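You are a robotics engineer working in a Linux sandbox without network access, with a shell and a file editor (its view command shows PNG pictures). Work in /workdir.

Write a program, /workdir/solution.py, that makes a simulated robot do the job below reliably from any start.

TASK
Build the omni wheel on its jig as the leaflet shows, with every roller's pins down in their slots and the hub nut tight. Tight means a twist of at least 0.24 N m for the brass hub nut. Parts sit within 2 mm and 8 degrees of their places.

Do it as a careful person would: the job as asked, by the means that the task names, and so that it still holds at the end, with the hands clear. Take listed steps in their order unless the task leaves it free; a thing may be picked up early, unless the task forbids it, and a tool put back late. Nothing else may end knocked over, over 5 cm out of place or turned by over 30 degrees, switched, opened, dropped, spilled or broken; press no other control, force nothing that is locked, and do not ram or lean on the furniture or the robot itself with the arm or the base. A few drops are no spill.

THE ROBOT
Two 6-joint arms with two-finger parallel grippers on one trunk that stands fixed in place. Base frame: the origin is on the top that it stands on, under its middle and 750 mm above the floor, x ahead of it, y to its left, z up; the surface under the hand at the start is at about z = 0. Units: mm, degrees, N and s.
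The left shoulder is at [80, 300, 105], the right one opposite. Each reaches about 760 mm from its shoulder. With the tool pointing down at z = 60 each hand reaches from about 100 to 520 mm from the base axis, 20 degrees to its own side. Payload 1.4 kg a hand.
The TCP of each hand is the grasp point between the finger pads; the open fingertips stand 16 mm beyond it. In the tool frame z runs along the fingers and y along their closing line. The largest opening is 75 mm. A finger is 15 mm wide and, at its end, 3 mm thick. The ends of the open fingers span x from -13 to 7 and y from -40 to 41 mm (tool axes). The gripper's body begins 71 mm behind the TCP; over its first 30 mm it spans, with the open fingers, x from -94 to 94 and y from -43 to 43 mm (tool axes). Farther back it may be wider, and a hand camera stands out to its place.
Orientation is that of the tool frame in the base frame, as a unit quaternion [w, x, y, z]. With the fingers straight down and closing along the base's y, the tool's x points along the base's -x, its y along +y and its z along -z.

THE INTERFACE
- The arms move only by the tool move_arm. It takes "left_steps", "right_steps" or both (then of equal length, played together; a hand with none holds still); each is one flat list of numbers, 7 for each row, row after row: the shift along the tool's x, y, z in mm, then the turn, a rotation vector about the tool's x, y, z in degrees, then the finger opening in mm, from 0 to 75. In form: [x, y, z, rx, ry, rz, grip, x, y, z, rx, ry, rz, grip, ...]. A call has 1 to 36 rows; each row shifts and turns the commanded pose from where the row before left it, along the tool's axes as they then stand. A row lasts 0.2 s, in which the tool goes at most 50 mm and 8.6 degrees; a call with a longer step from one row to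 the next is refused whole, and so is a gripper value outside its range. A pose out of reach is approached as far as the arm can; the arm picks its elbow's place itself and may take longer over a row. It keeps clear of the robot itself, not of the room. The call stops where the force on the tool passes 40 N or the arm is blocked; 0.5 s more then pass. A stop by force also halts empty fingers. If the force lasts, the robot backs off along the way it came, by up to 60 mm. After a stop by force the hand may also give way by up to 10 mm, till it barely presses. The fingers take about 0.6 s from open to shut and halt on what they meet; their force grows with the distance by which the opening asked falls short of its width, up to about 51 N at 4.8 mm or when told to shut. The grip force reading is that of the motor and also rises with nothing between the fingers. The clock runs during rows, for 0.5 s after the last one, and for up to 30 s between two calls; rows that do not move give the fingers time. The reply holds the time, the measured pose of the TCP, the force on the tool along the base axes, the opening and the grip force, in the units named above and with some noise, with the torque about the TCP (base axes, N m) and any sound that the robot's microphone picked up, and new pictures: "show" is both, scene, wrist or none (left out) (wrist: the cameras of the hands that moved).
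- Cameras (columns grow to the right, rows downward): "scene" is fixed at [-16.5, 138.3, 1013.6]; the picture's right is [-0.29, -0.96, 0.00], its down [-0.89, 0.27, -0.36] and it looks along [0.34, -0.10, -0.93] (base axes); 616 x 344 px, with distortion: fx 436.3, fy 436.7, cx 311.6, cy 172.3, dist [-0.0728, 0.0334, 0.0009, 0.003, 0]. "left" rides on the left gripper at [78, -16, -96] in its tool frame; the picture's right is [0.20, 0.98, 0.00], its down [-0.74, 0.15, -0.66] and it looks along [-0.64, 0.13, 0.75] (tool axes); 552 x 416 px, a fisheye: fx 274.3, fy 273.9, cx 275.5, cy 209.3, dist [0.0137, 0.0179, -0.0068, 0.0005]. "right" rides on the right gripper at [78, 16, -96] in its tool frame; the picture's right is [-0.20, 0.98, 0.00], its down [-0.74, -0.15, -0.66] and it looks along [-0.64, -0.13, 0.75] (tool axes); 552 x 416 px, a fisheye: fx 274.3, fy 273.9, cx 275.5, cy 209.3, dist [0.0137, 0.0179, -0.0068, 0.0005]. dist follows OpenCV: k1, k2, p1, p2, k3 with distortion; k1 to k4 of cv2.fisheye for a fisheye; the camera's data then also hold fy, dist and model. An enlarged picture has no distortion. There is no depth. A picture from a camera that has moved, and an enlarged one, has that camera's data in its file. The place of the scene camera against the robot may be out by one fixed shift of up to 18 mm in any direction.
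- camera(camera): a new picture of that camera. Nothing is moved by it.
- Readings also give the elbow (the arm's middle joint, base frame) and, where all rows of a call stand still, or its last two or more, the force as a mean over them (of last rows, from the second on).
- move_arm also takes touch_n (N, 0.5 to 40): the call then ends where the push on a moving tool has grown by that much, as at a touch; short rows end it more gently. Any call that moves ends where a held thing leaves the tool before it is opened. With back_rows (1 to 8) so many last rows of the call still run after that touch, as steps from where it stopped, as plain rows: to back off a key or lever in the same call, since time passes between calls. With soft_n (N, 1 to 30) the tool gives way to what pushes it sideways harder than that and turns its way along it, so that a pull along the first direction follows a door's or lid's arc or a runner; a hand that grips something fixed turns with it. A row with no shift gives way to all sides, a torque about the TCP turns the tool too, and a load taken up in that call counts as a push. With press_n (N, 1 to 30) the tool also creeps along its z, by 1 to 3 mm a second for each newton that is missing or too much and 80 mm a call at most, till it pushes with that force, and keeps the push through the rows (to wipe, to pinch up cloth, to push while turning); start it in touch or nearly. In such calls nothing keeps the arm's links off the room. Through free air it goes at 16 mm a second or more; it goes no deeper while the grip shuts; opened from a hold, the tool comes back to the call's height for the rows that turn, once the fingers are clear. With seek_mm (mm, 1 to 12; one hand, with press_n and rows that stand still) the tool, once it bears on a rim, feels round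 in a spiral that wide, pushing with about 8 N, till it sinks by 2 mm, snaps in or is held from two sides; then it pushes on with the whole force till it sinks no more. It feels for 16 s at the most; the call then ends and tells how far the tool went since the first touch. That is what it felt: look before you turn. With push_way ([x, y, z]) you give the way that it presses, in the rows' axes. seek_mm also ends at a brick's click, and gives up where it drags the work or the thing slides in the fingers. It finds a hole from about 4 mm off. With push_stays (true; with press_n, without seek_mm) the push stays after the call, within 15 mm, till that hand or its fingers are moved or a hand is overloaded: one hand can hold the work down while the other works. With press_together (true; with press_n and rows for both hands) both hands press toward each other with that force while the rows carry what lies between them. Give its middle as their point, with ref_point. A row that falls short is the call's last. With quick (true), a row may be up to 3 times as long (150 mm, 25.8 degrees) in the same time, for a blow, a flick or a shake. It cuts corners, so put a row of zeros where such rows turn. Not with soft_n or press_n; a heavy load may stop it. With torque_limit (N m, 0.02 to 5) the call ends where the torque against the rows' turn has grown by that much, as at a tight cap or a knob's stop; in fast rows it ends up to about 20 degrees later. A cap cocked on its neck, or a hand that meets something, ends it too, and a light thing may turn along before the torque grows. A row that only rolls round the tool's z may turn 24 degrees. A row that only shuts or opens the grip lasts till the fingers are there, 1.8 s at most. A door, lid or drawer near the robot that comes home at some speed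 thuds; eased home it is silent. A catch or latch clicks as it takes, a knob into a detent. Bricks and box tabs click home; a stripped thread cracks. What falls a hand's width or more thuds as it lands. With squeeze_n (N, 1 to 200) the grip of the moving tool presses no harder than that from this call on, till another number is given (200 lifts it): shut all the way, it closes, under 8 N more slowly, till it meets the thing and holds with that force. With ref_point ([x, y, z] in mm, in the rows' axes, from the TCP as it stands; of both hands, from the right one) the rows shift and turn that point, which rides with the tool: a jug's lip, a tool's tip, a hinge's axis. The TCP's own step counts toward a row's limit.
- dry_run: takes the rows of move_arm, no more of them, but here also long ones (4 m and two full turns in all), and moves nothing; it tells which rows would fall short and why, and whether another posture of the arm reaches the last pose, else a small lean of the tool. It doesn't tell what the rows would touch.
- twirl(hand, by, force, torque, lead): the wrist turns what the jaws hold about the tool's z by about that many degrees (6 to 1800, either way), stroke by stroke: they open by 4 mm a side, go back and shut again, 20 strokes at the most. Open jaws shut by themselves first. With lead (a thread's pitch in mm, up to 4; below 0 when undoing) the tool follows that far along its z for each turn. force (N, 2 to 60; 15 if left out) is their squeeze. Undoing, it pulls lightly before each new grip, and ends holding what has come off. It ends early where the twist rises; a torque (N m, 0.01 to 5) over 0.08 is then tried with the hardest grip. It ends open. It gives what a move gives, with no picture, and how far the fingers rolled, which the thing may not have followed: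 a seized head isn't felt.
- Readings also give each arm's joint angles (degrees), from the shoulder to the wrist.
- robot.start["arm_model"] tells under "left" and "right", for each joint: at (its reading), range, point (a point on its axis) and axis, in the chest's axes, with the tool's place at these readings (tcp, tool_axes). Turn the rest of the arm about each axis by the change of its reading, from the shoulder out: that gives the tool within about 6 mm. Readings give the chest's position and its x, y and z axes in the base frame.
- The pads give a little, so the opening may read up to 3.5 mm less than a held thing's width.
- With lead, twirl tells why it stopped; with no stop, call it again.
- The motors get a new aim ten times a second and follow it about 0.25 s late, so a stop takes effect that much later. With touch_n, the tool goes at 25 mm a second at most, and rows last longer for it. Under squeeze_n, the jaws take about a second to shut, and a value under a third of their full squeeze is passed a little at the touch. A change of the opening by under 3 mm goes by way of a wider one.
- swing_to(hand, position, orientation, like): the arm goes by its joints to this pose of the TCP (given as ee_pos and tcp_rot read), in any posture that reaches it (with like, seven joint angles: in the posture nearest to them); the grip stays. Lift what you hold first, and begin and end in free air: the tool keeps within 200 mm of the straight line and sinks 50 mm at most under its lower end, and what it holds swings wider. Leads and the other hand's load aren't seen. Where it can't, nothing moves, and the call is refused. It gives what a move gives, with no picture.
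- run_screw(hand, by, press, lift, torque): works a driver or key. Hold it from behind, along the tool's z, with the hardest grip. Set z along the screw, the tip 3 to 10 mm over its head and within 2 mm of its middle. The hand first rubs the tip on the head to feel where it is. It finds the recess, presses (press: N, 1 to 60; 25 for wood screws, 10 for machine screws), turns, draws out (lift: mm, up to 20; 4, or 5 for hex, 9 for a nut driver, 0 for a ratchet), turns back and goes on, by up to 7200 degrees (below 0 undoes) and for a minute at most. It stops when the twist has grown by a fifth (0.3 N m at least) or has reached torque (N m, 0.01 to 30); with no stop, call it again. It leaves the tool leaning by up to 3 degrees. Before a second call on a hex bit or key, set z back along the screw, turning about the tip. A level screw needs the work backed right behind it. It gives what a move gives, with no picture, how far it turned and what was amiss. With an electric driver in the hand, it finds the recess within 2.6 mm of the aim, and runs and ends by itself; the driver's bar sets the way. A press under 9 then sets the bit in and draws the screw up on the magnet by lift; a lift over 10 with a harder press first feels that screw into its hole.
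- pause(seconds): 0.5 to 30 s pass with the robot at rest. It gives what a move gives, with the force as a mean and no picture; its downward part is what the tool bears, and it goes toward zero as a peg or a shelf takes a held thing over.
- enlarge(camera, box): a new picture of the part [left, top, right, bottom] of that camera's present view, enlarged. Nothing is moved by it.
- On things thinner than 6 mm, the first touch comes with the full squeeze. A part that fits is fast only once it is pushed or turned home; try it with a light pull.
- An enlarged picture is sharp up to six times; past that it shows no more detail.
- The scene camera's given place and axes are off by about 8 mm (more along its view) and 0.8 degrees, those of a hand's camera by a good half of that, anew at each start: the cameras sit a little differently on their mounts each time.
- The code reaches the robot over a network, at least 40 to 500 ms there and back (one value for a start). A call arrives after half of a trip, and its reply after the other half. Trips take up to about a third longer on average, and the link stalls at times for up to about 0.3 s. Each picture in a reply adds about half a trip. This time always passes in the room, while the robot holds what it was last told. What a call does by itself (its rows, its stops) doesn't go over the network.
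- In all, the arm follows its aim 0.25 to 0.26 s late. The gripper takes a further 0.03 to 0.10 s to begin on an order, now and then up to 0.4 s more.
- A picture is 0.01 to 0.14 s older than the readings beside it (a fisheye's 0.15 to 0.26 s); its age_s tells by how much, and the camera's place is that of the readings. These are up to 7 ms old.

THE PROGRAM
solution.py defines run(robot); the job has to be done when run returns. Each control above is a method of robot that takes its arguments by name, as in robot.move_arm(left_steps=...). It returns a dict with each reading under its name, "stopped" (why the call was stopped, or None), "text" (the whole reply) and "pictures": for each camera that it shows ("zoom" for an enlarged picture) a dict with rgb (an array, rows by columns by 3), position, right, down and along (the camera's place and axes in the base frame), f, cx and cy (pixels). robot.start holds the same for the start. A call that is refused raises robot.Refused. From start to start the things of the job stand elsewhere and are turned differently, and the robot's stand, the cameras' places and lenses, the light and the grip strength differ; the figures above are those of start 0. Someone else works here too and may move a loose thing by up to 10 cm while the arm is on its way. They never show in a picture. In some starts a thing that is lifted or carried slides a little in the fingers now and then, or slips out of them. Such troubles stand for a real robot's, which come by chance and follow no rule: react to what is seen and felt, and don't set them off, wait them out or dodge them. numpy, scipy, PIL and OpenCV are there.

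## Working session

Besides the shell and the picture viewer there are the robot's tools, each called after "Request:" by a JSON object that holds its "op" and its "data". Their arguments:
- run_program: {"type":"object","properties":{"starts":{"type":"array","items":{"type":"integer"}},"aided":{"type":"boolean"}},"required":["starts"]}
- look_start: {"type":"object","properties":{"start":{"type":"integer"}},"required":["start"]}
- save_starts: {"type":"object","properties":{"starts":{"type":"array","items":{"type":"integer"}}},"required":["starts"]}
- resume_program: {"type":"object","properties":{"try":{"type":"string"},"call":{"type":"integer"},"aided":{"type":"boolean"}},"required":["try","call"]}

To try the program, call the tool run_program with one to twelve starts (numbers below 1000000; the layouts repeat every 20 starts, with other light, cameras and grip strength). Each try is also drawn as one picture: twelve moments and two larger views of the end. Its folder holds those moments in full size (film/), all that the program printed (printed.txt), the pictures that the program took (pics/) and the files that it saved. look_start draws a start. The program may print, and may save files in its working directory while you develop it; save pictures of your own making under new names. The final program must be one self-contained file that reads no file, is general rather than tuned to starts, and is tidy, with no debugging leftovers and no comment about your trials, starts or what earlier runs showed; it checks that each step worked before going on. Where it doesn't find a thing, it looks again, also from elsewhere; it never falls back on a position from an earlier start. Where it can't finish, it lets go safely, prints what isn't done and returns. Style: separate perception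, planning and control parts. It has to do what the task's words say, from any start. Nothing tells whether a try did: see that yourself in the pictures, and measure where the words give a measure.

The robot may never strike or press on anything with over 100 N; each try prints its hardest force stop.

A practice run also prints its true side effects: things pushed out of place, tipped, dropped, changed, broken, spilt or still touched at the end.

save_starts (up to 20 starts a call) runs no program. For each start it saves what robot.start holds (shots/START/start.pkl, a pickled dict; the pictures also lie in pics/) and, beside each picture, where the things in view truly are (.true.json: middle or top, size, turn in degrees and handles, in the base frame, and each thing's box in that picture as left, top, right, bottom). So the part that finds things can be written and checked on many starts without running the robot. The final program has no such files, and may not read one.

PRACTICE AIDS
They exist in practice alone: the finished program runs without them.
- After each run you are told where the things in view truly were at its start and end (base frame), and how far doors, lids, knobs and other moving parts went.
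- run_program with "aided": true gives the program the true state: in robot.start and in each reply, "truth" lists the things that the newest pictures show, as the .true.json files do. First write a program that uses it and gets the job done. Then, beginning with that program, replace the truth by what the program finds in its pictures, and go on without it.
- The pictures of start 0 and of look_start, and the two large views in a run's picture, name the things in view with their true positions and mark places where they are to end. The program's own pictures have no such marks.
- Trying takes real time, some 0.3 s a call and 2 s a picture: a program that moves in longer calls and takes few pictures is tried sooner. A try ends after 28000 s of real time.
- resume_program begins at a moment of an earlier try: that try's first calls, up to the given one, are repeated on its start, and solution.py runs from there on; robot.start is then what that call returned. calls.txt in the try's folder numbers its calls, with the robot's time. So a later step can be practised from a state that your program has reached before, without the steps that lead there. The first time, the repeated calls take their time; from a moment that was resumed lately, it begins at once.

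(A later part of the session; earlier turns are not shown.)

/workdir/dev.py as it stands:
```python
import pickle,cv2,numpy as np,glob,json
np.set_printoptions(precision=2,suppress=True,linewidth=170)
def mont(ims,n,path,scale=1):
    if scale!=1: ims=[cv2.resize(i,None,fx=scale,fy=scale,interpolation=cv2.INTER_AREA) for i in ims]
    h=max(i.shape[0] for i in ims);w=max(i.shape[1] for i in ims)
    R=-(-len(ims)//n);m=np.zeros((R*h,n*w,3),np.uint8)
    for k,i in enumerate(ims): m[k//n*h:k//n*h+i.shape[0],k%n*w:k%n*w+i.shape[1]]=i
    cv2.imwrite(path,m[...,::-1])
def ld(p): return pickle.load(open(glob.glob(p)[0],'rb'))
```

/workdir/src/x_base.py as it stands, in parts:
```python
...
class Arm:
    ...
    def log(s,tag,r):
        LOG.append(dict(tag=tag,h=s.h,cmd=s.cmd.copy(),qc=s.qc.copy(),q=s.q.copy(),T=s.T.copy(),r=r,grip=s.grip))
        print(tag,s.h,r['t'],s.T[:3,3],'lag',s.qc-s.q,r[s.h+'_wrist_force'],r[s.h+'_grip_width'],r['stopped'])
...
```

Request:
{"op": "run_program", "data": {"starts": [0], "aided": true}}

```text
start 0: the program ran to its end; ended at 129 s after 78 calls; force stops 0; side effects: none; picture: runs/004_start0/film.png
truly, at the start (base frame, mm): steel wheel jig middle [292.0, 58.0, 13.0], turned -4.0 degrees; grey hub plate middle [244.0, 321.0, 34.0], turned -94.0 degrees; blue middle plate middle [306.0, 449.0, 15.0], turned -80.0 degrees; white cover plate middle [386.0, 315.0, 11.0], turned -104.0 degrees; red roller middle [253.0, -103.0, 14.0], turned -177.0 degrees; red roller middle [257.0, -184.0, 14.0], turned -177.0 degrees; red roller middle [261.0, -266.0, 14.0], turned -177.0 degrees; red roller middle [315.0, -100.0, 14.0], turned -177.0 degrees; red roller middle [319.0, -182.0, 14.0], turned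 -177.0 degrees; red roller middle [323.0, -263.0, 14.0], turned -177.0 degrees; red roller middle [377.0, -97.0, 14.0], turned -177.0 degrees; red roller middle [381.0, -179.0, 14.0], turned -177.0 degrees; red roller middle [385.0, -261.0, 14.0], turned -177.0 degrees; red roller middle [439.0, -94.0, 14.0], turned -177.0 degrees; red roller middle [443.0, -176.0, 14.0], turned -177.0 degrees; red roller middle [447.0, -258.0, 14.0], turned -177.0 degrees
truly, at the end (base frame, mm): steel wheel jig middle [292.0, 58.0, 13.0], turned -4.0 degrees; grey hub plate middle [244.0, 321.0, 34.0], turned -94.0 degrees; blue middle plate middle [306.0, 449.0, 15.0], turned -80.0 degrees; white cover plate middle [386.0, 315.0, 11.0], turned -104.0 degrees; red roller middle [253.0, -103.0, 14.0], turned -177.0 degrees; red roller middle [257.0, -184.0, 14.0], turned -177.0 degrees; red roller middle [261.0, -266.0, 14.0], turned -177.0 degrees; red roller middle [315.0, -100.0, 14.0], turned -177.0 degrees; red roller middle [319.0, -182.0, 14.0], turned -177.0 degrees; red roller middle [323.0, -263.0, 14.0], turned -177.0 degrees; red roller middle [377.0, -97.0, 14.0], turned -177.0 degrees; red roller middle [381.0, -179.0, 14.0], turned -177.0 degrees; red roller middle [385.0, -261.0, 14.0], turned -177.0 degrees; red roller middle [439.0, -94.0, 14.0], turned -177.0 degrees; red roller middle [443.0, -176.0, 14.0], turned -177.0 degrees; brass hub nut middle [398.0, 189.0, 7.0], turned 138.0 degrees
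left 47.4 [276.7 453.5  67.7] lag [ 0.02  0.58  0.56 -0.63  0.1  -0.87] [2.3, 1.3, 2.0] 75.0 None
move left 51.5 [252.9 301.5 120.1] lag [ 0.42 -1.    1.26 -0.75  0.6  -0.66] [2.7, 0.3, 1.9] 75.0 None
move left 56.1 [264.4 320.5 122.4] lag [-0.52  0.74  0.53 -0.37  0.4   0.6 ] [0.3, -0.5, 1.9] 75.0 None
move left 60.6 [247.6 339.8 119.5] lag [-0.26 -0.8   0.86 -0.76  0.19  0.86] [3.2, 0.8, 2.0] 75.0 None
move left 64.0 [225.7 297.5 101.3] lag [-0.06 -0.58  1.12 -0.84  0.39 -1.44] [2.5, 1.3, 0.9] 75.0 None
move left 69.2 [219.4 337.  100.6] lag [ 0.31 -0.48  0.92 -0.74  0.4  -0.77] [2.4, 0.3, 1.2] 75.0 None
move left 74.1 [281.4  40.3  87.4] lag [ 0.27  1.13  0.67 -0.6   0.7  -0.53] [1.4, -0.5, 1.7] 75.0 None
move left 79.1 [304.4  39.4  87.5] lag [-0.4   0.6   1.3  -0.89  0.7   0.7 ] [0.2, -1.7, 2.1] 75.0 None
move left 84.0 [307.6  64.7  79.9] lag [-0.37 -0.67  0.88 -0.8   0.59  0.63] [2.2, -4.4, 1.7] 75.0 None
move left 87.7 [263.3  60.4  61.6] lag [ 0.41 -0.06  0.63 -0.46  0.59 -0.59] [2.6, -1.2, 1.6] 75.0 None
move left 93.3 [290.2  86.8  63.4] lag [ 0.19  0.14  0.93 -0.86  0.5  -0.71] [2.1, -1.1, 1.1] 75.0 None
move left 97.9 [301.1 126.9 157.2] lag [-0.41 -1.58  1.24 -0.56  0.39  1.8 ] [4.8, -3.2, 3.0] 75.0 None
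swing right 99.2 [ 295.7 -100.7  167.7] lag [ 0.12 -0.26  1.11 -3.03 -3.26 -4.66] [3.1, 1.3, 3.0] 75.0 None
move left 101.2 [300.8 126.3 157. ] lag [-0.41 -1.58  1.14 -0.56  0.39  0.6 ] [4.6, -3.1, 3.0] 20.1 None
move left 105.5 [300.9 128.2 156.5] lag [ 0.22 -1.45  0.9  -0.55  0.4  -0.98] [4.7, -4.3, 2.7] 20.1 None
move left 107.9 [300.5 128.4 156.4] lag [ 0.22 -1.45  0.9  -0.55  0.4  -0.88] [2.7, -1.1, 0.9] 74.9 None
move left 113.6 [299.5 127.5 157.3] lag [-0.29 -1.07  0.48 -0.32  0.39  0.62] [4.7, -3.1, 2.5] 19.8 None
move left 116.0 [299.5 127.5 157.2] lag [-0.29 -1.07  0.38 -0.32  0.39  0.42] [3.3, -2.0, 1.4] 75.2 None
move left 118.1 [299.3 127.7 157.2] lag [-0.29 -1.07  0.38 -0.32  0.39  0.52] [2.9, -1.7, 1.3] 50.1 None
move left 120.3 [299.3 127.8 157.2] lag [-0.29 -0.97  0.38 -0.32  0.39  0.42] [3.6, -2.3, 1.7] 36.1 None
move left 122.4 [299.3 128.  157.2] lag [-0.19 -0.97  0.38 -0.32  0.39  0.42] [2.7, -2.6, 1.2] 25.1 None
move left 124.3 [299.2 128.4 157.1] lag [-0.19 -0.97  0.28 -0.32  0.39  0.42] [2.9, -2.9, 1.3] 19.0 None
move left 126.3 [299.2 128.5 157.1] lag [-0.19 -0.97  0.28 -0.32  0.39  0.42] [3.3, -2.1, 1.1] 10.0 None
move left 128.4 [299.1 128.4 157.1] lag [-0.19 -0.97  0.28 -0.32  0.39  0.42] [2.7, -2.1, 1.9] 0.2 None
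```

```bash
cd /workdir; head -36 runs/004_start0/printed.txt | grep -v '^right_\|^chest' ; python3 -c "
from dev import *
L=[l for l in ld('runs/004*/log.pkl') if l['tag']=='pic']
print([(i,l['name'],l['pic']['f']) for i,l in enumerate(L)])
for n in ('cover','middle','hub','wheel','grip','fing'):
    mont([l['pic']['rgb'] for l in L if l['name'].startswith(n)],4 if n!='grip' else 2,f'v/{n}.png',1 if n in('hub','middle','grip') else .7)
"
```

```text
swing left 1.0 [357.2 290.4 152.4] lag [ 0.4  -0.16  1.01  0.85  0.7   0.61] [2.8, 0.6, 3.0] 75.0 None
t: 1.0
left_ee_pos: [357.2, 290.4, 152.4]
left_tcp_rot: [0.015, 0.002, 1.0, -0.006]
left_wrist_force: [2.8, 0.6, 3.0]
left_moment: [-0.02, -0.12, -0.04]
left_grip_width: 75.0
left_grip_force: 0.0
left_joint angles: [1.3, 14.1, 0.0, 82.2, 82.0, 89.3, 1.1]
left_elbow: [142.6, 300.5, 362.7]
swing right 2.1 [ 357.  -289.6  152.5] lag [ 0.32 -0.67  1.51  0.15  0.8   0.62] [3.2, -0.9, 2.7] 75.0 None
move left 6.1 [392.8 296.5  92.2] lag [ 0.48  0.99  0.97 -0.86  0.6  -0.68] [0.4, 0.2, 2.2] 75.0 None
move left 11.0 [406.1 312.6  90.9] lag [-0.34  0.73  0.82 -0.94  0.5   0.6 ] [1.4, -1.1, 2.4] 75.0 None
move left 16.0 [390.  331.4  80.3] lag [-0.37 -0.91  0.37 -0.36  0.39  0.68] [4.5, 0.9, 0.5] 75.0 None
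move left 19.5 [365.8 294.5  65.9] lag [ 0.32 -0.15  0.82 -0.67  0.49 -0.43] [1.7, 0.7, 1.2] 75.0 None
move left 25.0 [363.  332.5  66.9] lag [ 0.19 -0.04  0.91 -0.77  0.4  -0.87] [2.6, 0.8, 2.0] 75.0 None
move left 28.4 [321.2 434.1  84.4] lag [-0.12 -0.5   0.84 -0.83  0.2  -0.31] [3.3, 0.1, 2.3] 75.0 None
move left 33.3 [324.9 458.   88.6] lag [-0.41  0.69  0.45 -0.44  0.1   0.5 ] [0.4, -0.4, 1.7] 75.0 None
move left 38.3 [301.8 465.8  84.9] lag [-0.5  -0.3   0.74 -0.84 -0.01  0.41] [1.4, 1.8, 1.3] 75.0 None
move left 41.8 [297.9 423.1  70.3] lag [ 0.46  0.78  0.96 -0.83  0.09 -0.73] [-1.2, 1.4, 2.3] 75.0 None
move left 47.4 [276.7 453.5  67.7] lag [ 0.02  0.58  0.56 -0.63  0.1  -0.87] [2.3, 1.3, 2.0] 75.0 None
move left 51.5 [252.9 301.5 120.1] lag [ 0.42 -1.    1.26 -0.75  0.6  -0.66] [2.7, 0.3, 1.9] 75.0 None
move left 56.1 [264.4 320.5 122.4] lag [-0.52  0.74  0.53 -0.37  0.4   0.6 ] [0.3, -0.5, 1.9] 75.0 None
move left 60.6 [247.6 339.8 119.5] lag [-0.26 -0.8   0.86 -0.76  0.19  0.86] [3.2, 0.8, 2.0] 75.0 None
move left 64.0 [225.7 297.5 101.3] lag [-0.06 -0.58  1.12 -0.84  0.39 -1.44] [2.5, 1.3, 0.9] 75.0 None
move left 69.2 [219.4 337.  100.6] lag [ 0.31 -0.48  0.92 -0.74  0.4  -0.77] [2.4, 0.3, 1.2] 75.0 None
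[(0, 'cover', 569.0), (1, 'cover_c', 1337.5), (2, 'cover', 565.0), (3, 'cover_c', 1327.1), (4, 'cover', 556.3), (5, 'cover', 665.7), (6, 'cover_c', 1559.2), (7, 'cover', 667.6), (8, 'middle', 551.2), (9, 'middle_c', 1267.9), (10, 'middle', 557.6), (11, 'middle_c', 1270.6), (12, 'middle', 568.7), (13, 'middle', 671.7), (14, 'middle_c', 1509.9), (15, 'middle', 671.0), (16, 'hub', 636.3), (17, 'hub_c', 1231.3), (18, 'hub', 640.0), (19, 'hub_c', 1269.2), (20, 'hub', 650.5), (21, 'hub', 765.1), (22, 'hub_c', 1502.3), (23, 'hub', 758.3), (24, 'wheel', 563.4), (25, 'wheel_c', 1259.8), (26, 'wheel', 559.7), (27, 'wheel_c', 1263.8), (28, 'wheel', 568.7), (29, 'wheel', 665.4), (30, 'wheel_c', 1470.9), (31, 'wheel', 666.9), (32, 'grip', 749.3), (33, 'grip', 749.3), (34, 'grip', 749.3), (35, 'grip', 749.3), (36, 'fing', 514.6), (37, 'fing', 514.6), (38, 'fing', 514.6), (39, 'fing', 514.6), (40, 'fing', 514.6), (41, 'fing', 514.6), (42, 'fing', 514.6)]
```

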